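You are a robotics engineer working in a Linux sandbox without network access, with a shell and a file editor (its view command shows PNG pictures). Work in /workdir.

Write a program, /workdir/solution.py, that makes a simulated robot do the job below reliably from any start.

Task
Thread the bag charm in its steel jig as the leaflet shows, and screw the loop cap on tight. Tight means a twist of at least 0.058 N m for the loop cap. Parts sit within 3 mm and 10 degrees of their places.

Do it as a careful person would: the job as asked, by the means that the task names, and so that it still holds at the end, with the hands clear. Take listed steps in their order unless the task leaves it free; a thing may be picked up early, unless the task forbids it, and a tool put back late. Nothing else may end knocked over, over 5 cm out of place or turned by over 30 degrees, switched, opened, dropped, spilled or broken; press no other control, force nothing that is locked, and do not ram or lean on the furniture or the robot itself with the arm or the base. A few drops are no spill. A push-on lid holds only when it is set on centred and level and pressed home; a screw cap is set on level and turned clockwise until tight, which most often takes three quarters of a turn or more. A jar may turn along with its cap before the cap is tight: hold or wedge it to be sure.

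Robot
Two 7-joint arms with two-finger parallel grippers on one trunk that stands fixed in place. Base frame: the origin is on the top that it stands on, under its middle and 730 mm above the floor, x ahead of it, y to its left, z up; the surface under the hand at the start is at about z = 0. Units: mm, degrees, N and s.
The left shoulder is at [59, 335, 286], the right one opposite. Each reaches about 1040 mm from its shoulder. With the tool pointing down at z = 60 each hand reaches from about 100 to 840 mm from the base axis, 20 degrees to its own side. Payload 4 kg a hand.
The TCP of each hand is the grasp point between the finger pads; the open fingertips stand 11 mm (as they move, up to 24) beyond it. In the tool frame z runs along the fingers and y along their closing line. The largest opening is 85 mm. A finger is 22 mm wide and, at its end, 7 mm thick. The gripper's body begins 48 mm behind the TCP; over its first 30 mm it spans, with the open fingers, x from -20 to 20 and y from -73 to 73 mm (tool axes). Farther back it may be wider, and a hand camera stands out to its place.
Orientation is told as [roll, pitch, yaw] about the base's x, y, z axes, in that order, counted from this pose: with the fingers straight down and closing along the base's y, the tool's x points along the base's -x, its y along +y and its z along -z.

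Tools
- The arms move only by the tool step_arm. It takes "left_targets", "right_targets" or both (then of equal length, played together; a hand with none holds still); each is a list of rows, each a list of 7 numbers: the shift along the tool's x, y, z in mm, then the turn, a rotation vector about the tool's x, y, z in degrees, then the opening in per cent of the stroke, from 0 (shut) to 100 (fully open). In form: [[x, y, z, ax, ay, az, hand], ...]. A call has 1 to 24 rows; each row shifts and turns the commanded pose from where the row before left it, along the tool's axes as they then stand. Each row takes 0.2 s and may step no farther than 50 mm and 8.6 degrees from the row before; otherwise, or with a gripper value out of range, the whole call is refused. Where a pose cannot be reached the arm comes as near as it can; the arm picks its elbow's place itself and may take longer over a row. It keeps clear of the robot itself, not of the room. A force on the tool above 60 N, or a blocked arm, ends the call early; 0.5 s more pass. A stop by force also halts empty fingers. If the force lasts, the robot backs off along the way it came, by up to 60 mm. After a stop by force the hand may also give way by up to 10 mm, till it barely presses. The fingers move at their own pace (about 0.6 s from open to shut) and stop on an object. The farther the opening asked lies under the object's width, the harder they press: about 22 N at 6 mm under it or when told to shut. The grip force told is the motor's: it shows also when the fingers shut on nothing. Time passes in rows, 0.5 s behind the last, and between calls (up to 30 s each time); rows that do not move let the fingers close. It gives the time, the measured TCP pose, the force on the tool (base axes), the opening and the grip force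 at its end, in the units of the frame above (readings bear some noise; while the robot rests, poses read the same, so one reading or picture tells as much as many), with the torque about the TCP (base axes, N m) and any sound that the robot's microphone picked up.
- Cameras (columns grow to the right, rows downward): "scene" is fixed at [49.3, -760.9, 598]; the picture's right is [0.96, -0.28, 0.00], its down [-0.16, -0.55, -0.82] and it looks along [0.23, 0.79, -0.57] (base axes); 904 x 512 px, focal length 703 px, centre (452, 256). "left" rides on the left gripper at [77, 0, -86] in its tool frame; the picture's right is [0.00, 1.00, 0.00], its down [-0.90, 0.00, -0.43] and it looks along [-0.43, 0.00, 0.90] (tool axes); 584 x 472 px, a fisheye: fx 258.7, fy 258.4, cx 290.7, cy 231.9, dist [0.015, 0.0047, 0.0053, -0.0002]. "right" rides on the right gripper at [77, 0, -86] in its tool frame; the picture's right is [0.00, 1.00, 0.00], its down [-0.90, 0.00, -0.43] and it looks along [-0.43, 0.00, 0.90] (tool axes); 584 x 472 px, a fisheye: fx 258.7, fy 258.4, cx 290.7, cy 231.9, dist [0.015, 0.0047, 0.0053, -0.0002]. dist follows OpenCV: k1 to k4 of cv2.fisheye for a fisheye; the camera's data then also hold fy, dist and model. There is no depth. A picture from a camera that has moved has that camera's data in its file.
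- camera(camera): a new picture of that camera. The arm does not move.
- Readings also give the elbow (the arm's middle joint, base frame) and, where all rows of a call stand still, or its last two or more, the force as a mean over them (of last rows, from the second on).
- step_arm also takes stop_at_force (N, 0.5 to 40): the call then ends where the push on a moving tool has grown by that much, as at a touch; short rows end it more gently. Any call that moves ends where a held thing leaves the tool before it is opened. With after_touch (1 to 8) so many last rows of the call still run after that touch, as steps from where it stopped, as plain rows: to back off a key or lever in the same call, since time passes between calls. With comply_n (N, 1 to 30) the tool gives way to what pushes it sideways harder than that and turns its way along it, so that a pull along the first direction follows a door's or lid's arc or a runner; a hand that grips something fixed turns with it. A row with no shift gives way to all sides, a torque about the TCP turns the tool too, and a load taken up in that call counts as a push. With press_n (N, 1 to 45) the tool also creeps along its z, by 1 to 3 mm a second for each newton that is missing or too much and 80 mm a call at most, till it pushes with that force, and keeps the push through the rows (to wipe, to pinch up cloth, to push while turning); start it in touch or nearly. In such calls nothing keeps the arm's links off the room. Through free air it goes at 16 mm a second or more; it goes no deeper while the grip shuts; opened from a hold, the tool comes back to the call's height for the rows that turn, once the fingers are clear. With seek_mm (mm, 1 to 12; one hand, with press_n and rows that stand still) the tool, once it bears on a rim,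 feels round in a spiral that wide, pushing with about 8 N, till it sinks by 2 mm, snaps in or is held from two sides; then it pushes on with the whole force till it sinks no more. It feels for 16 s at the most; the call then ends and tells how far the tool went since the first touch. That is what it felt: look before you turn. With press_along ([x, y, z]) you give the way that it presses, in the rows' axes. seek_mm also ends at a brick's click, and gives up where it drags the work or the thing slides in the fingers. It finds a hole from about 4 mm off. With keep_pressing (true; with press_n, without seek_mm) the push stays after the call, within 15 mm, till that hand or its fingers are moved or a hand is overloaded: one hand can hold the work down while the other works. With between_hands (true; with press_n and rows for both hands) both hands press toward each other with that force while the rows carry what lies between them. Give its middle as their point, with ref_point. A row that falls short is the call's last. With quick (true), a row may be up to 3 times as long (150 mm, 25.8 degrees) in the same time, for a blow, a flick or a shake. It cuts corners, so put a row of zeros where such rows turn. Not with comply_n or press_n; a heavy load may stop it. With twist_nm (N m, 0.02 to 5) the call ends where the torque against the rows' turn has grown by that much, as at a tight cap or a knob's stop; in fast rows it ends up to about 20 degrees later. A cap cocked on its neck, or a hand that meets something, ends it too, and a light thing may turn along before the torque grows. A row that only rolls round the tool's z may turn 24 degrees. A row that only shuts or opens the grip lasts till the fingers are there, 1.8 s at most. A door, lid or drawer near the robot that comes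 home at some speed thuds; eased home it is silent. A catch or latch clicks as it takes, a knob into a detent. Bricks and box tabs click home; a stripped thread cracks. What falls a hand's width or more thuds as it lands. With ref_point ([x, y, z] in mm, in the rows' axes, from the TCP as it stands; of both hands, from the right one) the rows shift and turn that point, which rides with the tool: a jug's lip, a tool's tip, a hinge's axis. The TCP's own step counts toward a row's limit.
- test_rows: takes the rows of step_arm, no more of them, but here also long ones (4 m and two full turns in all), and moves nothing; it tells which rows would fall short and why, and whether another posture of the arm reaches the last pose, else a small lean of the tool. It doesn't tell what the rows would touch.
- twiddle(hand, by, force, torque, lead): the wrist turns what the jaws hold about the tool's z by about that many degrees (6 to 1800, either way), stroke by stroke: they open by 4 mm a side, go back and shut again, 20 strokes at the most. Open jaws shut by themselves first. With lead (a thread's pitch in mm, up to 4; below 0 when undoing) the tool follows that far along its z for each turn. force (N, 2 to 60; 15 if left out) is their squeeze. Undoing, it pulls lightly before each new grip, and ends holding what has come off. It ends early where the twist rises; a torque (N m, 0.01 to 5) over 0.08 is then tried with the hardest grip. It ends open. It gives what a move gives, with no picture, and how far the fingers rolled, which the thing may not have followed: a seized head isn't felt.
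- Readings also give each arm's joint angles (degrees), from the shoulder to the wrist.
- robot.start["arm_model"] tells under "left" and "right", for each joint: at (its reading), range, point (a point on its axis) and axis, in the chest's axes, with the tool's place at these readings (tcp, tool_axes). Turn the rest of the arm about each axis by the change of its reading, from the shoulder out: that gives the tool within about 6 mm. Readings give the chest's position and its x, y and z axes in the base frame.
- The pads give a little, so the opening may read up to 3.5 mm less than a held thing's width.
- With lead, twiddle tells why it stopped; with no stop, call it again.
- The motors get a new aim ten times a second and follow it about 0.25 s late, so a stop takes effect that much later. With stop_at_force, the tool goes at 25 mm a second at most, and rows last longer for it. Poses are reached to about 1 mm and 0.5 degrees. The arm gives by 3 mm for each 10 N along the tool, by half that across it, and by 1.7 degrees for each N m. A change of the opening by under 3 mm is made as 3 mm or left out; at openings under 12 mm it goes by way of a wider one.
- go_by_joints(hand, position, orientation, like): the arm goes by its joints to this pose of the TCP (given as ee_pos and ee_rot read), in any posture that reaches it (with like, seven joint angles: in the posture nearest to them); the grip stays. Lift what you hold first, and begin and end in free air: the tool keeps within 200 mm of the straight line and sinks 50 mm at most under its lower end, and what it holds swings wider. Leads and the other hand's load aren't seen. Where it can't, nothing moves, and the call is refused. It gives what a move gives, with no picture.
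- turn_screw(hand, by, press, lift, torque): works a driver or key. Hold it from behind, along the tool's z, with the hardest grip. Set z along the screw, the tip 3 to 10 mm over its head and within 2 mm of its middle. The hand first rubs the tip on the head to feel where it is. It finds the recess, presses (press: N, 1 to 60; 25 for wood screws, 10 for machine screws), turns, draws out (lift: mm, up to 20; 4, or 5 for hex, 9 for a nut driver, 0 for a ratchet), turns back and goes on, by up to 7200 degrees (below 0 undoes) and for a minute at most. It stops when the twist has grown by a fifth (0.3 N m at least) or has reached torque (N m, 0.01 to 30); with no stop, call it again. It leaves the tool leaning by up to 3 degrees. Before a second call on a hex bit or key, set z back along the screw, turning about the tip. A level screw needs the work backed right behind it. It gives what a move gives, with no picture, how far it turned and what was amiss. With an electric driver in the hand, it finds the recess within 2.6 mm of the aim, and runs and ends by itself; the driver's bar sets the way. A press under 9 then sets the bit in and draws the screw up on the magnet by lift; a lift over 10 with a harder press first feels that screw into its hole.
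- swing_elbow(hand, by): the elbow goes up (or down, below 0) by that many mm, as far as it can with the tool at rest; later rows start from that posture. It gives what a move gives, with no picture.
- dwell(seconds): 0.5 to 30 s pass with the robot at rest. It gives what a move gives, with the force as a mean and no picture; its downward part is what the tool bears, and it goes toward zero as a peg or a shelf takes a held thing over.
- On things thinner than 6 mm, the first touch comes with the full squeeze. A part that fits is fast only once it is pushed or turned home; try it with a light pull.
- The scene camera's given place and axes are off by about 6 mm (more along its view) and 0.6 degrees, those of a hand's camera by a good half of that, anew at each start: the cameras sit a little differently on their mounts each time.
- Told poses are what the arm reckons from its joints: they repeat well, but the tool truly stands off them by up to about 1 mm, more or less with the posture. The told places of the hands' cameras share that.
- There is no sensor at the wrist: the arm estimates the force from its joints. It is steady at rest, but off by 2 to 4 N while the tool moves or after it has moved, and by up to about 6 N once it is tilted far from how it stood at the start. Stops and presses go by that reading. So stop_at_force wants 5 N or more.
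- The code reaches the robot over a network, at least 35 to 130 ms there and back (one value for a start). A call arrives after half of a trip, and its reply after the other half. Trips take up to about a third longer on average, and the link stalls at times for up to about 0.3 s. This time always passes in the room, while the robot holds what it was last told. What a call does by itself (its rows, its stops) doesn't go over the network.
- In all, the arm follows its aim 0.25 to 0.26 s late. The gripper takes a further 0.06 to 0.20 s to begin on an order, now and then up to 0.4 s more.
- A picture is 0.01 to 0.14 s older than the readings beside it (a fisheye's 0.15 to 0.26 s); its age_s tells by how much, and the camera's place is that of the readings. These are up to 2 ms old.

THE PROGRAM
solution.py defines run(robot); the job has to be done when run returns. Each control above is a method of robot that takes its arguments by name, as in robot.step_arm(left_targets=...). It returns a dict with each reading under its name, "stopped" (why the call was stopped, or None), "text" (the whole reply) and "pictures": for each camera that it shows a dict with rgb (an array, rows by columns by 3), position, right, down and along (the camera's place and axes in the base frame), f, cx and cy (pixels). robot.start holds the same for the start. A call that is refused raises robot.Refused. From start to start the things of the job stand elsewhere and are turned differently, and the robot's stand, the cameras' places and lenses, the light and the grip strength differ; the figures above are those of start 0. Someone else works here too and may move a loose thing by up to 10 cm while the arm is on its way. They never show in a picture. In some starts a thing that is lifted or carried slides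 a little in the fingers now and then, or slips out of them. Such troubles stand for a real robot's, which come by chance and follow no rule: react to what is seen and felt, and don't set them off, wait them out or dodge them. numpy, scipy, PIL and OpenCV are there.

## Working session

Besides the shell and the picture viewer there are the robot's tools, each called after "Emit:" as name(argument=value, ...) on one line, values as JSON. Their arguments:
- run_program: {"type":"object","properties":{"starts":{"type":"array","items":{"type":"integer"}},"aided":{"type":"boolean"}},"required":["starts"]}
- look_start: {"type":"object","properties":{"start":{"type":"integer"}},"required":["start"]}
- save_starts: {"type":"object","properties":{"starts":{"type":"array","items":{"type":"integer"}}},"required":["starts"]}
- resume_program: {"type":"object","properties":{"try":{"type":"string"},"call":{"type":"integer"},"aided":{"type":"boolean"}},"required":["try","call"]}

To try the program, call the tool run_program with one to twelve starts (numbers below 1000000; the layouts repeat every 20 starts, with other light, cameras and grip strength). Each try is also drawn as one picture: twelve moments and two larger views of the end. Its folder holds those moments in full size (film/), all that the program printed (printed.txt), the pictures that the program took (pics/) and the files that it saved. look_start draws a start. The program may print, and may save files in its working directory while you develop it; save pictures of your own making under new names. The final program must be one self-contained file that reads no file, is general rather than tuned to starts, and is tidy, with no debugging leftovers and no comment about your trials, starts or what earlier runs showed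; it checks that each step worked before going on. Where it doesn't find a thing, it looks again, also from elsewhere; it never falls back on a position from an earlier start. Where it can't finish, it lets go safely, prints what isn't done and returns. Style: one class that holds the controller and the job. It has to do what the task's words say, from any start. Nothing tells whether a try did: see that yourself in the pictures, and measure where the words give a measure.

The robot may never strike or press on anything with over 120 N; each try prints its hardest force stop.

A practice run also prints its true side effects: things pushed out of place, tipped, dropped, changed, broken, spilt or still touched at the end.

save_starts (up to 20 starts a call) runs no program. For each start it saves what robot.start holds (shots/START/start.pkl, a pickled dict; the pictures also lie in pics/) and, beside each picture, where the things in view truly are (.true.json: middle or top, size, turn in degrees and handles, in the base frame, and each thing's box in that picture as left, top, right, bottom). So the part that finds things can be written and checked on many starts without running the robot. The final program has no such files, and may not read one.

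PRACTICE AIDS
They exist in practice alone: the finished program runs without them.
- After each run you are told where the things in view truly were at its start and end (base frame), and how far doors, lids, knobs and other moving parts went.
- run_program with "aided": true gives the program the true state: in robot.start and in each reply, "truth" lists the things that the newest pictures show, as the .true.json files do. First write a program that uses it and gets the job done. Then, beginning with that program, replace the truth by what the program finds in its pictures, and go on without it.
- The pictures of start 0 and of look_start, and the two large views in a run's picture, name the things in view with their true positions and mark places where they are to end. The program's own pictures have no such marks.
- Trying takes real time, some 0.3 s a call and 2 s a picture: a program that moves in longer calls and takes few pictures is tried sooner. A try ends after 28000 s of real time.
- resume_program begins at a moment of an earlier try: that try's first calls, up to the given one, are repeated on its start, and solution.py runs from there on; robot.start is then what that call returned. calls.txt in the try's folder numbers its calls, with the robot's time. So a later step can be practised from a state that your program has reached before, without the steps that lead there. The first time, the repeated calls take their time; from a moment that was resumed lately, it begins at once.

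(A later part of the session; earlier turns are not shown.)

```bash
cd /workdir && cat src/40_job.py src/50_run.py
```

```text
    # ------------------------------------------------------------------ the job

    def survey(self):
        """Finds the board, the leaflet and the jig, fits both cameras and maps the loose parts."""
        for hand in HANDS:
            self.park(hand)
        views = [self.snap(hand) for hand in HANDS]
        self.board = next(filter(None, map(self.find_board, views)), None)
        for hand in HANDS:
            if not self.board:
                views += self.look(hand, 290 * X, Z, 480)
                self.board = self.find_board(views[-1])
        if not self.board:
            raise Lost("the work board is nowhere to be seen")
        self.find_leaflet(views)
        self.bar = self.bar_in_holder()
        views += self.look_around()
        own = {hand: [view for view in views if view.hand == hand] for hand in HANDS}
        for hand in HANDS:
            self.calibrate(hand, own[hand])
        x, y, yaw = np.mean([self.lens[hand][6:9] for hand in HANDS], 0)
        self.board = Record(pos=np.array([x, y, 0]), axes=turn(Z, yaw))
        self.find_leaflet(views)
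        self.find_jig(views[2:], Record(pos=self.on_board(JIG_AT), axes=self.board.axes))
        self.lay_out_map()
        for hand in HANDS:
            self.learn_table(hand, own[hand])
        for view in views:
            self.remember(view)

    def bar_in_holder(self):
        return Record(pos=self.on_board(HOLDER_AT + BOARD[2] * Z), axes=self.board.axes)

    def bar_in_jig(self):
        return Record(pos=self.jig.pos + SLOT_FLOOR * Z, axes=self.jig.axes)

    def sight_bar(self, hand, pos, axes):
        """Two pictures, from far apart, of what is under the fingers at a tool pose; the tool ends at that pose."""
        steps = np.array(list(product((65, 45, 25, 0, -25, -45, -65), (30, 0, -20, -40, -60), (0, 25))))
        places = pos + steps @ [axes[:, 1], axes[:, 2] * (1, 1, 0), Z]
        balls = np.vstack([self.tool_balls(self.gap(hand)), (0, 0, 18, 14)])
        balls, sights = balls[balls[:, 2] > PALM], unit((pos - 35 * Z - places) @ axes + 18 * Z - LENS)
        past = (np.linalg.norm(np.cross(balls[:, :3] - LENS, sights[:, None]), axis=2) - balls[:, 3]).min(1)
        views, last = [], pos
        for _ in range(2):
            cost = np.maximum(14 - past, 0) ** 2 / 16 + steps[:, 2] / 8 - abs((places - last) @ axes[:, 1]) / 10
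            last = self.easiest(hand, places, [axes] * len(places), cost)[0]
            self.travel(hand, last, axes)
            views.append(self.snap(hand))
        self.travel(hand, pos, axes)
        return views

    def fit_bar(self, views, foot):
        """How the standing bar leans."""
        return self.refit("rod", views, Record(pos=foot, axes=self.jig.axes), [0.1 * X, 0.1 * Y], [0.6 * X, 0.8 * Y])

    def fit_jig(self, views):
        found = self.refit("jig", views, self.jig, [0.7 * X, 0.7 * Y], [Z])
        if found.mark > 1.1:
            self.jig = found

    def keep_hold(self, hand):
        """Checks that there is still something between the fingers."""
        if self.gap(hand) < 1.5:
            raise Failed("the part has slipped from the fingers")

    def peck(self, hand, name, held, place, sinks):
        """Lowers a held part until it meets its mate, which should be when its middle is at the place. Gives how far
        the tool was off its aim, or None if the part has sunk in by one of the given depths. The camera cannot tell
        how far along its line of sight a part sits in the fingers, but the height of a miss does."""
        axes = self.aim[hand][1]
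        pos = place - axes @ held.pos
        self.slide(hand, np.array([*pos[:2], min(self.aim[hand][0][2], pos[2] + 11)]), step=5)
        self.slide(hand, pos - 11 * Z, step=1, stop_at_force=6)
        self.keep_hold(hand)
        off = self.pose(hand)[0] - pos
        if sinks[0] < -off[2] < sinks[1]:
            return None
        sight = axes @ unit(LENS - self.bulk(name, held)) if abs(off[2]) > 2 else Z
        early = off[2] if off[2] > -8 else 0.0
        held.pos = held.pos - early * np.array([*sight[:2] / max(sight[2], 0.7), 1]) @ axes
        self.slide(hand, pos + (5 + max(early, 0)) * Z, step=5)
        return off * (1, 1, 0)

    def feel_in(self, hand, name, held, place, tries):
        """Tries a held part on its mate at the likeliest spots round a place. Tells whether it has sunk in."""
        play, sinks = {BAR: (0.8, (7, 20)), CAP: (1.3, (3, 8))}.get(name, (1.3, (7, 20)))
        level = frame(Z, np.cross(self.aim[hand][1][:, 1], Z))
        offsets = play / 3 * np.stack(np.meshgrid(*[np.arange(-12, 13)] * 2, 0), -1)[:, :, 0]
        chance, lag = (1 + (((offsets @ level)[..., :2] / (1.2, 0.9)) ** 2).sum(-1)) ** -2, 0
        for _ in range(tries):
            aim = offsets.reshape(-1, 3)[ndimage.gaussian_filter(chance, 1.7, mode="constant").argmax()] - lag
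            off = self.peck(hand, name, held, place + aim, sinks)
            if off is None:
                return True
            chance *= 1 - 0.95 * np.exp(-(np.linalg.norm(offsets - aim - off, axis=-1) / play) ** 4)
            lag = (lag + off) / 2
        return False

    def take_up(self, hand, name, held, height):
        """Lifts the part that the fingers have shut on."""
        self.load[hand] = np.array([(*held.pos + held.axes @ point, 12) for point in self.spine(name)])
        self.shift(hand, height * Z, step=8)
        self.keep_hold(hand)

    def draw_bar(self):
        """Takes the bar from its holder by the tip. Gives the hand and the bar's pose in the tool."""
        foot, grip = self.bar_in_holder().pos, (BAR_LENGTH - 6) * Z
        places = [base + grip + lift * Z for base in (foot, self.jig.pos + SLOT_FLOOR * Z) for lift in (0, 50)]
        hand, axes = min(product(HANDS, self.board.axes @ turn(Z, np.array([90.0, -90.0])) @ DOWN),
                         key=lambda way: self.rate_poses(way[0], places, [way[1]] * 4, 30, with_bar=False).sum())
        self.park(self.other(hand))
        self.set_grip(hand, 40)
        self.bar = bar = self.fit_bar(self.sight_bar(hand, places[1], axes), foot)
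        if bar.mark > 0.7 and self.slide(hand, foot + bar.axes @ grip * (0, 1, 1), stop_at_force=8):
            self.set_grip(hand, 0)
        if not 1.5 < self.gap(hand) < 6:
            self.bar = None
            raise Failed("it does not stand in its holder")
        plumb = frame(bar.axes[:, 2] * (0, 1, 1), self.board.axes[:, 0])
        held = Record(pos=(bar.pos + BAR_LENGTH / 2 * plumb[:, 2] - self.pose(hand)[0]) @ axes * (1, 0, 1),
                      axes=axes.T @ plumb)
        self.take_up(hand, BAR, held, 45)
        self.bar = None
        return hand, held

    def nudge(self, name, thing, stroke):
        """Pushes a part along with shut fingertips."""
        hand = stroke.hand
        self.set_grip(hand, 3)
        self.travel(hand, stroke.pos + 30 * Z, stroke.axes)
        self.shift(hand, -12 * Z)
        if not self.slide(hand, stroke.pos, step=3, stop_at_force=8):
            self.shift(hand, 1.5 * Z)
        if np.linalg.norm(self.pose(hand)[0] - stroke.pos) > 3.5:
            raise Failed("something is in the way of the fingers")
        self.shift(hand, stroke.way, step=2, stop_at_force=9)
        self.shift(hand, 40 * Z)
        self.forget(self.bulk(name, thing))
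        self.note_place(hand, name, self.bulk(name, thing) + 0.7 * stroke.way)

    def note_place(self, hand, name, place):
        """Enters a part that has just been moved in the map."""
        self.last_seen[name] = place
        self.forget(place)
        for view in self.look(hand, place, Z, 180):
            self.remember(view)

    def pick(self, name, thing, grasp):
        """Takes up a loose part and gives its pose in the tool; with a shaky grasp, only drags it into the open."""
        hand, axes = grasp.hand, grasp.axes
        self.set_grip(hand, grasp.gap)
        self.travel(hand, grasp.pos - 30 * axes[:, 2], axes)
        view = self.snap(hand)
        seen = self.refit(name, [view], thing, [0.5 * X, 0.5 * Y], [1.5 * Z], behind_fingers=False)
        if seen.mark < 0.75 * PARTS[name].contrast or np.linalg.norm(seen.pos - thing.pos) > 4.5:
            self.remember(view)
            raise Failed("it no longer lies where it was seen")
        goal = seen.pos - axes @ grasp.seat
        self.slide(hand, goal - 20 * axes[:, 2])
        self.slide(hand, goal, step=3, stop_at_force=8)
        if np.linalg.norm(self.pose(hand)[0] - goal) > 2.5:
            raise Failed("something is in the way of the fingers")
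        self.set_grip(hand, 0)
        if grasp.cost > SHAKY:
            way = -40 * axes[:, 2] * (1, 1, 0)
            self.shift(hand, way + Z, step=3)
            self.let_go(hand)
            self.note_place(hand, name, self.bulk(name, seen) + way)
            return None
        if not -3.5 < self.gap(hand) - grasp.width < 2:
            raise Failed("the fingers have not closed on it squarely")
        pos, axes = self.pose(hand)
        held = Record(pos=(seen.pos - pos) @ axes * (1, 0, 1), axes=grasp.axes.T @ thing.axes)
        self.take_up(hand, name, held, 25)
        self.forget(self.bulk(name, seen))
        return held

    def fit_held(self, name, views, held):
        """Corrects how a part sits in the fingers, as far as pictures from that hand tell."""
        pos, axes = views[0].tool
        views = [Record(**{**vars(views[0]), "tones": view.tones}) for view in views]
        across = axes @ unit(np.cross(Y, LENS - self.bulk(name, held)))
        shape = PARTS[name].shape
        turns = 4 * axes.T if shape == "ball" else [{"bar": 1.0, "cap": 0.3}.get(shape, 2.5) * axes[:, 1]]
        guess = Record(pos=pos + axes @ held.pos, axes=axes @ held.axes)
        found = self.refit(name, views, guess, [1.3 * across], turns, behind_fingers=name == BAR)
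        if (found.mark < 1.1 * PARTS[name].contrast or np.linalg.norm(found.pos - guess.pos) > 6.5
                or found.axes[:, 2] @ guess.axes[:, 2] < np.cos(np.radians(15))):
            raise Failed("it has shifted in the fingers")
        held.pos, held.axes = (found.pos - pos) @ axes, axes.T @ found.axes

    def set_down(self, hand, name, held):
        """Lays a held part on a free place."""
        for pos, axes in self.best_set_down(hand, name, held, self.pose(hand)[0])[1]:
            with suppress(OutOfReach):
                self.travel(hand, pos + 25 * Z, axes)
                break
        else:
            raise Failed("there is no place to lay it down")
        self.keep_hold(hand)
        self.slide(hand, pos, step=3, stop_at_force=6)
        self.let_go(hand)
        self.note_place(hand, name, pos + axes @ self.bulk(name, held))

    def let_go(self, hand):
        """Opens the fingers and draws them back."""
        self.set_grip(hand, min(self.gap(hand) + 14, STROKE))
        self.load[hand] = EMPTY
        self.shift(hand, -35 * self.aim[hand][1][:, 2])

    def find_mate(self, name, views):
        """The jig's slot for the bar, the bar's tip for any other part."""
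        self.fit_jig(views)
        if name == BAR:
            return self.jig.pos + JIG_TOP * Z
        bar = self.fit_bar(views, self.jig.pos + SLOT_FLOOR * Z)
        if bar.mark < 0.6:
            raise Failed("the bar's tip is not to be seen")
        return bar.pos + BAR_LENGTH * bar.axes[:, 2]

    def insert(self, hand, name, held):
        """Sets a held part on the bar's tip, or the bar in the slot, looking anew after a few misses."""
        part, axes = PARTS[name], self.best_delivery(hand, name, held)[1]
        high = self.jig.pos + ((JIG_TOP if name == BAR else SLOT_FLOOR + BAR_LENGTH) + part.height / 2 + 25) * Z
        for tries in (1, 4, 12):
            views = self.sight_bar(hand, high - axes @ held.pos, axes)
            self.keep_hold(hand)
            mate = self.find_mate(name, views)
            self.fit_held(name, views, held)
            hole = axes @ held.axes[:, 2]
            slant = np.degrees(np.cross(hole * np.sign(hole[2]), Z))
            if np.linalg.norm(slant) > {"ball": 6, "bar": 1.5}.get(part.shape, 10):
                axes = turn(slant, 1.0) @ axes
                self.slide(hand, high - axes @ held.pos, axes)
            place = mate + part.height / 2 * (axes @ held.axes[:, 2] if name == BAR else Z)
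            if name == CAP and tries == 1:
                # The cap sinks in so little that the height of a miss has to be felt first.
                if self.peck(hand, name, held, place + 4.5 * unit(axes[:, 1] * (1, 1, 0)), (4, 8)) is None:
                    return
            elif self.feel_in(hand, name, held, place, tries):
                return
            self.shift(hand, 20 * Z)
        raise Failed("it does not go in")

    def deliver(self, hand, name, held):
        """Takes a held part down to its seat, as far as the hand can follow, and lets it go."""
        try:
            self.insert(hand, name, held)
        except Failed:
            self.keep_hold(hand)
            self.set_down(hand, name, held)
            raise
        part, (pos, axes) = PARTS[name], self.aim[hand]
        upright, height = -axes[2, 2], (pos + axes @ held.pos)[2]
        place = self.seat_on_bar(name) + (1 + 7 * np.hypot(*axes[:2, 2])) * Z
        if name != BAR:
            place[2] = max(place[2], SLOT_FLOOR + BAR_LENGTH - (held.pos[2] - PALM - 3) / upright)
        place[2] = height if name == CAP else min(place[2], height)
        for _ in range(3):
            if self.slide(hand, place - axes @ held.pos, step=4, stop_at_force=8):
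                break
        self.set_grip(hand, max(part.width + 14, 28))
        self.load[hand] = EMPTY
        self.slide(hand, np.array([*self.aim[hand][0][:2], SLOT_FLOOR + BAR_LENGTH + 38 + 20 * upright]))

    def seated(self, hand, name):
        """Whether a part is seen at its seat, from one side or another."""
        guess = Record(pos=self.seat_on_bar(name) + 3 * (name == CAP) * Z, axes=self.jig.axes)
        turns = {BAR: [X, Y], CAP: [40 * Z]}.get(name, [5 * Z])
        for aside in (0.5, 1.5, -0.5):
            views = self.look(hand, guess.pos, unit((-0.6, aside * SIDE[hand], 1)), 200)
            if views:
                found = self.refit(name, views, guess, [0.8 * X, 0.8 * Y, 0.3 * Z], turns, behind_fingers=False)
                if self.shows(name, views, found) and np.linalg.norm(found.pos - guess.pos) < guess.pos[2] / 22:
                    return True
        return False

    def fetch(self, name, mishaps):
        """Takes up a loose part and gives the hand and its pose in the tool, or pushes it out of a tight spot."""
        thing, hand = self.locate(name)
        grasp = self.plan_pick(name, thing, [hand], mishaps)
        if grasp.cost > 3 or mishaps:
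            self.park(hand)
            grasp = self.plan_pick(name, thing, HANDS, mishaps)
        if grasp.cost > SHAKY or mishaps > 2 and self.random.random() < 0.4:
            stroke = self.plan_nudge(name, thing, mishaps)
            if np.isfinite(stroke.cost):
                self.nudge(name, thing, stroke)
                return None, None
        if np.isinf(grasp.cost):
            raise Failed("there is no room for the fingers")
        return grasp.hand, self.pick(name, thing, grasp)

    def advance(self, name, mishaps):
        """Takes a part a step on: out of a tight spot, onto another side, or to its seat."""
        hand, held = self.draw_bar() if name == BAR and self.bar else self.fetch(name, mishaps)
        if not held:
            return
        direct = self.best_delivery(hand, name, held)[0]
        if direct > DETOUR and direct >= self.best_set_down(hand, name, held, self.pose(hand)[0])[0]:
            self.set_down(hand, name, held)
            return
        try:
            self.deliver(hand, name, held)
        except Failed:
            if np.linalg.norm((self.pose(hand)[0] - self.jig.pos)[:2]) > 35:
                self.bar = self.bar or self.bar_in_holder()
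                raise
            self.let_go(hand)
        self.bar = self.bar_in_jig()
        if not self.seated(hand, name):
            self.bar = None if name == BAR else self.bar
            raise Failed("it is not in its place")
        self.done.append(name)

    def thread(self, name):
        """Puts the next part in its place, trying anew after each mishap."""
        mishaps = 0
        for _ in range(24):
            try:
                self.advance(name, mishaps)
            except Failed as mishap:
                print(f"{name}: {mishap}")
                mishaps += 1
                self.clear_hands()
                self.renew_map()
            if name in self.done:
                return
        raise Failed(f"the {name} could not be threaded")

    def clear_hands(self):
        """Takes the hands off whatever they hold or touch."""
        for hand in HANDS:
            if self.pose(hand)[0][2] < 200:
                self.let_go(hand)
            self.load[hand] = EMPTY

    def hold_jig(self, hand):
        """Presses the jig's plate straight down with shut fingers, from the hand's own side."""
        axes = np.array([turn(Z, swing * SIDE[hand]) @ turn(Y, lean) @ turn(Z, roll) @ DOWN
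                         for swing in range(30, 130, 10) for lean, roll in ((62.0, 0.0), (50.0, 90.0), (50.0, 270.0))])
        pos = self.jig.pos + self.jig.axes @ (15, 27 * SIDE[hand], PLATE_TOP + 9) - PAD_END * axes[:, :, 2]
        cost = self.rate_poses(hand, pos - 5 * Z, axes, 0, fingers=False) + 2 * abs(axes[:, 2, 1])
        self.set_grip(hand, 3)
        self.travel(hand, *self.easiest(hand, pos + 18 * Z, axes, cost))
        self.shift(hand, -8 * Z, step=2)
        free = self.feel(hand)[:3]
        self.shift(hand, -18 * Z, step=1, stop_at_force=6)
        for _ in range(8):
            excess = self.feel(hand)[:3] - free - 15 * Z
            if np.linalg.norm(excess * (1, 1, 0.5)) < 1.5:
                break
            self.shift(hand, 0.3 * excess, step=1)
        if excess[2] < -8:
            raise Failed("the fingers have not met the jig")

    def over_cap(self, hand, loop_yaw, swing):
        """Takes the open fingers to both sides of the cap, from where the wrist can turn clockwise by the swing."""
        above = [self.jig.pos + (CAP_GRIP + 40) * Z] * 2
        axes = self.jig.axes @ turn(Z, loop_yaw + np.array([0, 180.0])) @ DOWN
        midway = self.postures(hand, above, axes)[0][:, 6] + SIDE[hand] * swing / 2
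        self.set_grip(hand, 40)
        pos, axes = self.easiest(hand, above, axes, abs(midway) / 10)
        self.travel(hand, pos, axes)
        return axes

    def see_cap(self, views):
        """The yaw of the cap's loop against the jig, and how far the cap leans off the jig's middle."""
        guess = Record(pos=self.jig.pos + (SLOT_FLOOR + BAR_LENGTH - 0.5) * Z, axes=self.jig.axes)
        cap = self.refit(CAP, views, guess, [2 * X, 2 * Y, 0.3 * Z], [40 * Z], count=5000, behind_fingers=False)
        if cap.mark < 0.7:
            raise Failed("the cap is not on the bar")
        return heading(cap.axes[:, 0] @ self.jig.axes), (cap.pos - self.jig.pos) * (1, 1, 0)

    def spin_cap(self, hand):
        """Runs the cap down its thread by its body, until it resists or no longer follows the fingers."""
        axes, grip, last = self.over_cap(hand, 90, 135), self.jig.pos + CAP_GRIP * Z, None
        self.slide(hand, grip, step=4, stop_at_force=8)
        for stroke in range(20):
            self.state = self.robot.twiddle(hand=hand, by=135, lead=PITCH, torque=0.07)
            resists = "twist" in (self.state["stopped"] or "")
            self.hop(hand, grip, axes, self.postures(hand, grip, axes)[0][0])
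            yaw = self.see_cap([self.snap(hand)])[0] if resists or stroke >= 10 else None
            if None not in (yaw, last) and abs((yaw - last + 90) % 180 - 90) < 15 or resists and stroke >= 10:
                self.shift(hand, 40 * Z)
                return
            last = yaw
        raise Failed("the cap does not take its thread")

    def twist_cap(self, hand):
        """Gives the cap its last twist by the loop, if it can be in line with the tag, while the jig is held."""
        yaw = self.see_cap(self.sight_bar(hand, *self.aim[hand]))[0]
        self.park(hand)
        self.hold_jig(self.other(hand))
        axes = self.over_cap(hand, yaw, 90)
        self.fit_jig([self.snap(hand)])
        loop = self.jig.pos + LOOP_GRIP * Z
        self.slide(hand, loop, step=4, stop_at_force=8)
        self.set_grip(hand, 0)
        if not 2 < self.gap(hand) < 9:
            raise Failed("the fingers have missed the cap's loop")
        slack, thickness = self.feel(hand)[5], self.gap(hand)
        in_line = (yaw - 88) % 180
        for angle in np.arange(in_line if 38 < in_line < 80 else 45, 100, 9):
            self.slide(hand, loop, turn(Z, -angle) @ axes)
            if self.feel(hand)[5] - slack > TIGHT or self.gap(hand) > thickness + 0.35:
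                break
        else:
            raise Failed("the cap does not get tight")
        self.slide(hand, loop, turn(Z, 4 - angle) @ axes)
        self.let_go(hand)
        self.shift(self.other(hand), 20 * Z)

    def tighten_cap(self, hand):
        """Screws the cap down and twists it tight, trying anew after a mishap."""
        for _ in range(3):
            try:
                self.park(self.other(hand))
                self.spin_cap(hand)
                self.twist_cap(hand)
                return
            except Failed as mishap:
                print(f"{CAP}: {mishap}")
                self.clear_hands()
        raise Failed("the cap could not be tightened")

    def straighten_bar(self, hand):
        """The tag has play in its slot: sets the bar upright by shutting the fingers round the cap."""
        self.park(hand)
        self.park(self.other(hand))
        self.over_cap(hand, 90, 0)
        for _ in range(4):
            views = self.sight_bar(hand, *self.aim[hand])
            self.fit_jig(views)
            lean = self.see_cap(views)[1]
            if np.linalg.norm(lean) < 1.8:
                return
            self.over_cap(hand, 90 * (abs(lean[0]) > abs(lean[1])), 0)
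            self.slide(hand, self.jig.pos + CAP_GRIP * Z - 0.15 * np.clip(lean, -5, 5), step=4, stop_at_force=8)
            self.set_grip(hand, PARTS[CAP].width + 1)
            self.let_go(hand)

    def work(self):
        """Does the whole job, or as much of it as can be done, and leaves the hands clear."""
        try:
            self.survey()
            for name in PARTS:
                self.thread(name)
            hand = "left" if self.jig.pos[1] > 0 else "right"
            self.tighten_cap(hand)
            with suppress(Failed):
                self.straighten_bar(hand)
            print("The charm is threaded and its cap is tight.")
        except (Failed, Lost, self.robot.Refused) as problem:
            undone = [f"placing the {name}" for name in PARTS if name not in self.done] + ["tightening the cap"]
            print(f"Stopped, because {problem}. Not done: {', '.join(undone)}.")
            self.clear_hands()
        for hand in sorted(HANDS, key=lambda hand: -self.pose(hand)[0][2]):
            with suppress(Failed):
                self.park(hand)


def run(robot):
    CharmJob(robot).work()
```

```bash
cd /workdir && cat src/10_motion.py
```

```text
    # ------------------------------------------------------------------ arm model

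    def read_arms(self):
        """Takes the shoulders, link lengths and joint ranges from the robot's own model."""
        self.arm = {}
        for hand in HANDS:
            model = self.robot.start["arm_model"][hand]
            point = np.array(model["point"] + [model["tcp"]]) + self.state["chest position"]
            shoulder = np.array([*point[0, :2], point[1, 2]])
            lengths = np.linalg.norm(np.diff([shoulder, *point[3::2]], axis=0), axis=1)
            self.arm[hand] = Record(shoulder=shoulder, lengths=lengths, range=np.array(model["range"]))

    def postures(self, hand, pos, axes):
        """Elbow-up joint angles for many tool poses, and how far each is from a limit or a singularity."""
        arm, side = self.arm[hand], SIDE[hand]
        upper, fore, tool = arm.lengths
        pos, axes = np.reshape(pos, (-1, 3)), np.reshape(axes, (-1, 3, 3))
        reach = pos - tool * axes[:, :, 2] - arm.shoulder
        span, out = np.linalg.norm(reach, axis=1), np.hypot(reach[:, 0], reach[:, 1])
        swing = np.degrees(np.arctan2(reach[:, 1], reach[:, 0]))
        elbow = np.arccos(np.clip((span ** 2 - upper ** 2 - fore ** 2) / (2 * upper * fore), -1, 1))
        lean = np.arctan2(out, reach[:, 2]) - np.arctan2(fore * np.sin(elbow), upper + fore * np.cos(elbow))
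        lean, elbow = np.degrees(lean), np.degrees(elbow)
        rest = np.swapaxes(turn(Z, swing) @ turn(Y, lean + elbow), 1, 2) @ axes * [-1, -1, 1]
        flip = np.where(rest[:, 0, 2] < -0.8 * np.hypot(rest[:, 0, 2], rest[:, 1, 2]), -1, 1)
        wrist = np.degrees([np.arctan2(flip * rest[:, 1, 2], flip * rest[:, 0, 2]),
                            flip * np.arccos(np.clip(rest[:, 2, 2], -1, 1)),
                            np.arctan2(flip * rest[:, 2, 1], -flip * rest[:, 2, 0])])
        joints = np.stack([-side * swing, lean, 0 * lean, elbow, side * wrist[0], wrist[1], side * wrist[2]], 1)
        room = np.minimum(joints - arm.range[:, 0], arm.range[:, 1] - joints)
        ease = np.min([room[:, 1:6].min(1), room[:, 6] / 2, abs(wrist[1]) - 6, elbow - 20, (out - 90) / 3,
                       (135 - abs(swing)) / 2], axis=0)
        return joints, ease

    def chain(self, hand, joints):
        """Elbow, wrist, tool place and tool axes for many postures."""
        arm, side = self.arm[hand], SIDE[hand]
        q = (np.reshape(joints, (-1, 7)) * [-side, 1, side, 1, side, 1, side]).T
        upper = turn(Z, q[0]) @ turn(Y, q[1]) @ turn(Z, q[2])
        fore = upper @ turn(Y, q[3]) @ turn(Z, q[4])
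        axes = fore @ turn(Y, q[5]) @ turn(Z, q[6]) * [-1, -1, 1]
        elbow = arm.shoulder + arm.lengths[0] * upper[:, :, 2]
        wrist = elbow + arm.lengths[1] * fore[:, :, 2]
        return elbow, wrist, wrist + arm.lengths[2] * axes[:, :, 2], axes

    @staticmethod
    def finger_end(gap):
        """How far the fingertips stand beyond the TCP at an opening."""
        return PAD_END - 57.0 + np.sqrt(57.0 ** 2 - (gap / 2 - 6.2) ** 2)

    def finger_balls(self, gap):
        """The two fingers as balls (x, y, z, radius) in the tool frame."""
        end, half = self.finger_end(gap), gap / 2
        rim = [*product(np.linspace(-PAD_HALF, PAD_HALF, 9), [0]), *product((-PAD_HALF, PAD_HALF), (3, 6, 9, 13))]
        balls = [(x, half + y, end - z, 0) for x, z in rim for y in (0, 7)]
        balls += [(x, half + 8, end - z, 8) for x in (-4, 4) for z in (18, 30)]
        return np.concatenate([balls, np.multiply(balls, [1, -1, 1, 1])])

    @staticmethod
    def hand_balls(gap):
        """The knuckles, body, cameras and wrist as balls in the tool frame."""
        half = gap / 2
        paired = [(0, half + 18, -26, 20), (0, half + 22, -45, 20), (0, 45, -62, 24), (0, 18, -72, 24),
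                  (68, 24, -158, 27)]
        middle = [(0, 0, z, 41) for z in range(-105, -290, -25)]
        middle += [(85, 0, -103, 26), (55, 0, -125, 15), (-45, 0, -110, 28)]
        return np.concatenate([paired, np.multiply(paired, [1, -1, 1, 1]), middle])

    def tool_balls(self, gap):
        return np.concatenate([self.hand_balls(gap), self.finger_balls(gap)[::3]])

    @staticmethod
    def carried(balls, pos, axes):
        """Tool-frame balls in the base frame, for many tool poses."""
        centres = np.reshape(pos, (-1, 1, 3)) + balls[:, :3] @ np.swapaxes(np.reshape(axes, (-1, 3, 3)), 1, 2)
        return np.concatenate([centres, np.broadcast_to(balls[:, 3:], (*centres.shape[:2], 1))], 2)

    def arm_balls(self, hand, joints, tool):
        """The arm's links and the given tool balls in the base frame, for many postures."""
        elbow, wrist, pos, axes = self.chain(hand, joints)
        shoulder = self.arm[hand].shoulder
        links = [(shoulder + t * (elbow - shoulder), r) for t, r in ((0.5, 55), (0.75, 62), (1, 76))]
        links += [(elbow + t * (wrist - elbow), r) for t, r in ((0.25, 62), (0.5, 50), (0.75, 48), (1, 60))]
        links = np.stack([np.column_stack([c, np.full(len(c), r)]) for c, r in links], 1)
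        return np.concatenate([links, self.carried(tool, pos, axes)], 1)

    # ------------------------------------------------------------------ keeping clear

    def on_board(self, place):
        return self.board.pos + self.board.axes @ place

    def filled(self):
        """How far up from its foot the bar is covered."""
        return COLLAR_TOP + sum(PARTS[name].height for name in self.done if name != BAR)

    def fixtures(self):
        """The robot's stand, the walls and the leaflet as boxes (origin, axes, low corner, high corner)."""
        boxes = [(np.zeros(3), np.eye(3), low, high) for low, high in (
            ((-125, -24, 0), (52, 24, 118)), ((-125, -24, 82), (74, 24, 118)), ((-38, -38, 0), (38, 38, 75)),
            ((-24, -52, 0), (24, 52, 50)))]
        boxes.append((110 * Z, turn(Y, -13.0), (-24, -20, 0), (18, 20, 900)))
        boxes.append((110 * Z, turn(Y, -13.0), (-90, -90, 740), (90, 90, 950)))
        if self.board:
            boxes += [(self.board.pos, self.board.axes, low, high) for low, high in (
                ((-2000, 515, 0), (2000, 900, 2000)), ((-2000, -1200, 0), (2000, -640, 2000)),
                ((385, -2000, 0), (900, 2000, 2000)))]
        if self.leaflet:
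            boxes.append((self.leaflet.pos, self.leaflet.axes, (-1, -220, 0), (150, 220, 310)))
        return boxes

    def obstacles(self, with_bar):
        """All boxes that the arms keep off."""
        boxes = self.fixtures() + [(np.zeros(3), np.eye(3), (-2000, -2000, -500), (2000, 2000, 0))]
        if self.board:
            local = [(-BOARD, BOARD), (HOLDER_AT - (10, 19, 0), HOLDER_AT + (10, 19, 23))]
            local += [((x - 2, y - 2, 0), (x + 2, y + 2, 17)) for x, y in PINS]
            boxes += [(self.board.pos, self.board.axes, low, high) for low, high in local]
        if self.jig:
            boxes += [(self.jig.pos, self.jig.axes, (-x, -y, 0), (x, y, z))
                      for x, y, z in ((31, 41, PLATE_TOP), (11, 21, JIG_TOP))]
        if self.bar and with_bar:
            boxes += [(self.bar.pos, self.bar.axes, (-r, -r, 0), (r, r, z))
                      for r, z in ((9, self.filled() + 15 * (CAP in self.done)), (3, BAR_LENGTH))]
        return boxes

    @staticmethod
    def distances(points, boxes):
        """How far each point is from each box; negative inside it."""
        origins, axes, low, high = (np.float32(column) for column in zip(*boxes))
        middles = np.einsum("bi,bij->jb", origins, axes) + (low + high).T / 2
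        out = abs(np.float32(points) @ axes.T - middles[:, None]) - (high - low).T[:, None] / 2
        return np.sqrt(np.square(np.maximum(out, 0)).sum(0)) + np.minimum(out.max(0), 0)

    def clearance(self, hand, balls, with_bar=True):
        """For many sets of balls, the least distance of each set to every obstacle and to the other arm."""
        centres, radii = balls[..., :3], balls[..., 3]
        boxes = self.distances(centres.reshape(-1, 3), self.obstacles(with_bar)).reshape(*radii.shape, -1)
        gaps = list((boxes - radii[..., None]).min(1).T)
        for arm in self.arm.values():
            offset = centres - arm.shoulder
            column = np.hypot(np.hypot(offset[..., 0], offset[..., 1]), np.maximum(offset[..., 2], 0)) - 50
            gaps.append((np.minimum(column, np.linalg.norm(offset, axis=2) - 76) - radii).min(1))
        other = self.other(hand)
        bulk = np.array([(0, 0, -25, 75), (25, 0, -125, 90), (0, 0, -230, 55)])
        if self.pose(other)[0][2] < 400:
            bulk = np.concatenate([self.hand_balls(self.gap(other)), [(0, 0, 6, 20 + self.gap(other) / 2)]])
        apart = [(np.linalg.norm(centres - ball[:3], axis=2) - ball[3] - radii).min(1)
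                 for ball in self.arm_balls(other, self.joints(other), bulk)[0]]
        return np.stack(gaps + [np.min(apart, 0) - 15], 1)

    def rate_poses(self, hand, pos, axes, gap, with_bar=True, fingers=True):
        """A cost for each tool pose: infinite out of reach or too near something, zero when easy."""
        joints, ease = self.postures(hand, pos, axes)
        cost = np.full(len(joints), np.inf)
        good = ease > 3
        if good.any():
            tool = self.tool_balls(gap) if fingers else self.hand_balls(gap)
            room = self.clearance(hand, self.arm_balls(hand, joints[good], tool), with_bar).min(1)
            squeeze = np.maximum(1 - ease[good] / 18, 0) ** 2 + np.maximum(1 - room / 30, 0) ** 2
            cost[good] = np.where(room > 4, 3 * squeeze, np.inf)
        return cost

    def room_at(self, hand, joints):
        """The clearances of an arm and its load, for many postures."""
        tool = np.concatenate([self.tool_balls(self.opening[hand]), self.load[hand]])
        return self.clearance(hand, self.arm_balls(hand, joints, tool))

    def way_is_clear(self, hand, start, end):
        """Whether the straight way between two postures keeps about as far off everything as its ends do."""
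        room = self.room_at(hand, np.linspace(start, end, int(abs(end - start).max()) + 8))
        ends = np.minimum(room[0], room[-1])
        return bool((room >= np.minimum(np.minimum(0.6 * ends, ends - 1), 20)).all())

    # ------------------------------------------------------------------ moving

    @staticmethod
    def other(hand):
        return HANDS[1 - HANDS.index(hand)]

    def joints(self, hand):
        return np.array(self.state[hand + "_joint angles"])

    def pose(self, hand):
        """The measured place and axes of a tool."""
        axes = Rotation.from_euler("xyz", self.state[hand + "_ee_rot"], degrees=True).as_matrix() @ DOWN
        return np.array(self.state[hand + "_ee_pos"]), axes

    def gap(self, hand):
        return self.state[hand + "_finger_gap"]

    @staticmethod
    def rest_pose(hand):
        return np.array([390.0, 325.0 * SIDE[hand], 510.0]), turn(Y, -10.0) @ turn(Z, 180.0) @ DOWN

    def hop(self, hand, pos, axes, joints, splits=3):
        """One straight move by the joints. Where the tool would bow out far, the robot takes a way of its own
        choosing: such a move, or one that it refuses, is made in halves."""
        way = np.linspace(self.joints(hand), joints, 9)
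        _, _, places, turns = self.chain(hand, way)
        sag = min(places[0, 2], pos[2]) - places[:, 2].min()
        bow = np.linalg.norm(places - np.linspace(places[0], pos, 9), axis=1).max()
        if sag < 35 and bow < 170:
            angles = Rotation.from_matrix(axes @ DOWN).as_euler("xyz", degrees=True)
            with suppress(self.robot.Refused):
                self.state = self.robot.go_by_joints(hand=hand, position=pos.tolist(), orientation=angles.tolist(),
                                                     like=joints.tolist())
                self.trail[hand] = [self.aim[hand], *self.trail[hand][:11]]
                self.aim[hand] = self.pose(hand) if self.state["stopped"] else (pos, axes)
                if self.state["stopped"]:
                    raise Failed(f"the {hand} arm was stopped on its way ({self.state['stopped']})")
                return
        if not splits:
            raise OutOfReach(f"the {hand} arm cannot get there")
        self.hop(hand, places[4], turns[4], way[4], splits - 1)
        self.hop(hand, pos, axes, joints, splits - 1)

    def waypoints(self, hand, here, goal):
        """Poses that a way may pass: the last ones taken, some over and round its ends, and a grid over the work."""
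        stops = list(self.trail[hand])
        for pos, axes in (here, goal):
            level = frame(-Z, axes[:, 0])
            stops += [(pos - 50 * axes[:, 2], axes), (pos + (90, 0, 50), axes)]
            stops += zip(pos + self.random.normal((20, 0, 80), 50, (20, 3)),
                         turn(self.random.normal(0, 15, (20, 3)), 1.0) @ axes)
            for height in (90, 150, 210, 270, 340):
                if height > pos[2]:
                    stops.append((np.array([*pos[:2], height]), axes))
                stops.append((np.array([*(pos - 150 * axes[:, 2])[:2], height]), level))
            for x, y, z in ((300, 0, 230), (400, 100, 300), (250, 100, 320), (330, 250, 340), (300, -100, 230),
                            (180, -60, 210), (200, -170, 130), (330, -180, 200)):
                stops.append((np.array([x, y * SIDE[hand], z], float), level))
        return stops

    def travel(self, hand, pos, axes):
        """Takes the tool to a pose in free air by the shortest clear chain of joint moves."""
        stops = [self.aim[hand], (pos, axes)] + self.waypoints(hand, self.aim[hand], (pos, axes))
        joints, ease = self.postures(hand, [p for p, _ in stops], [a for _, a in stops])
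        joints[0], ease[0] = self.joints(hand), 1
        room = self.room_at(hand, joints).min(1)
        room[:2] = np.inf
        usable, toll = (ease > 0) & (room > 3), 12 + 3 * np.maximum(24 - room, 0)
        length = toll[:, None] + toll + np.linalg.norm((joints[:, None] - joints) * (1, 1, 1, 1, 0.5, 0.7, 0.3), axis=2)
        length *= np.outer(usable, usable)
        clear = set()
        while True:
            after = dijkstra(length, indices=1, return_predecessors=True)[1]
            if after[0] < 0:
                raise OutOfReach(f"no clear way for the {hand} arm")
            route = [0]
            while route[-1] != 1:
                route.append(after[route[-1]])
            for leg in sorted(zip(route, route[1:]), key=min):
                if leg not in clear and not self.way_is_clear(hand, *joints[list(leg)]):
                    length[leg] = length[leg[::-1]] = 0
                    break
                clear.add(leg)
            else:
                break
        for stop in route[1:]:
            self.hop(hand, *stops[stop], joints[stop])

    def park(self, hand):
        pos, axes = self.rest_pose(hand)
        if np.linalg.norm(self.pose(hand)[0] - pos) > 5:
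            self.travel(hand, pos, axes)

    def play(self, hand, rows, **options):
        """Plays rows of shifts and turns with the opening that was last asked for."""
        opening = 100 * self.opening[hand] / STROKE
        self.state = self.robot.step_arm(**{hand + "_targets": [[*map(float, row), opening] for row in rows]},
                                         **options)

    def slide(self, hand, pos, axes=None, step=10.0, **options):
        """Moves the tool in a straight line. Tells whether it went all the way."""
        start, start_axes = self.aim[hand]
        axes = start_axes if axes is None else axes
        shift = pos - start
        spin = Rotation.from_matrix(start_axes.T @ axes).as_rotvec(degrees=True)
        count = int(np.clip(np.ceil(max(np.linalg.norm(shift) / step, np.linalg.norm(spin) / 5)), 1, 24))
        self.play(hand, [[*shift @ start_axes @ turn(spin, i / count) / count, *spin / count]
                         for i in range(count)], **options)
        reached = self.pose(hand)
        if self.state["stopped"]:
            pos = start + unit(shift) * ((reached[0] - start) @ unit(shift))
        on_line = np.linalg.norm(reached[0] - pos) < 3 and abs(reached[1] - axes).max() < 0.03
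        self.aim[hand] = (pos, axes) if on_line else reached
        return on_line and not self.state["stopped"]

    def shift(self, hand, by, **options):
        return self.slide(hand, self.aim[hand][0] + by, **options)

    def set_grip(self, hand, gap):
        self.opening[hand] = float(gap)
        self.play(hand, [np.zeros(6)])

    def feel(self, hand):
        """The mean force and torque on a tool at rest."""
        self.state = self.robot.dwell(seconds=1.5)
        return np.array([*self.state[hand + "_ft_force"], *self.state[hand + "_ft_torque"]])

    def easiest(self, hand, pos, axes, cost=0.0):
        """Of many tool poses the one that costs least with the way to it."""
        pos, axes = np.array(pos), np.array(axes)
        effort = abs(self.postures(hand, pos, axes)[0] - self.joints(hand)).max(1) / 150
        cost = cost + effort + self.rate_poses(hand, pos, axes, self.opening[hand])
        if np.isinf(cost.min()):
            raise OutOfReach(f"the {hand} hand cannot get there")
        return pos[cost.argmin()], axes[cost.argmin()]
```

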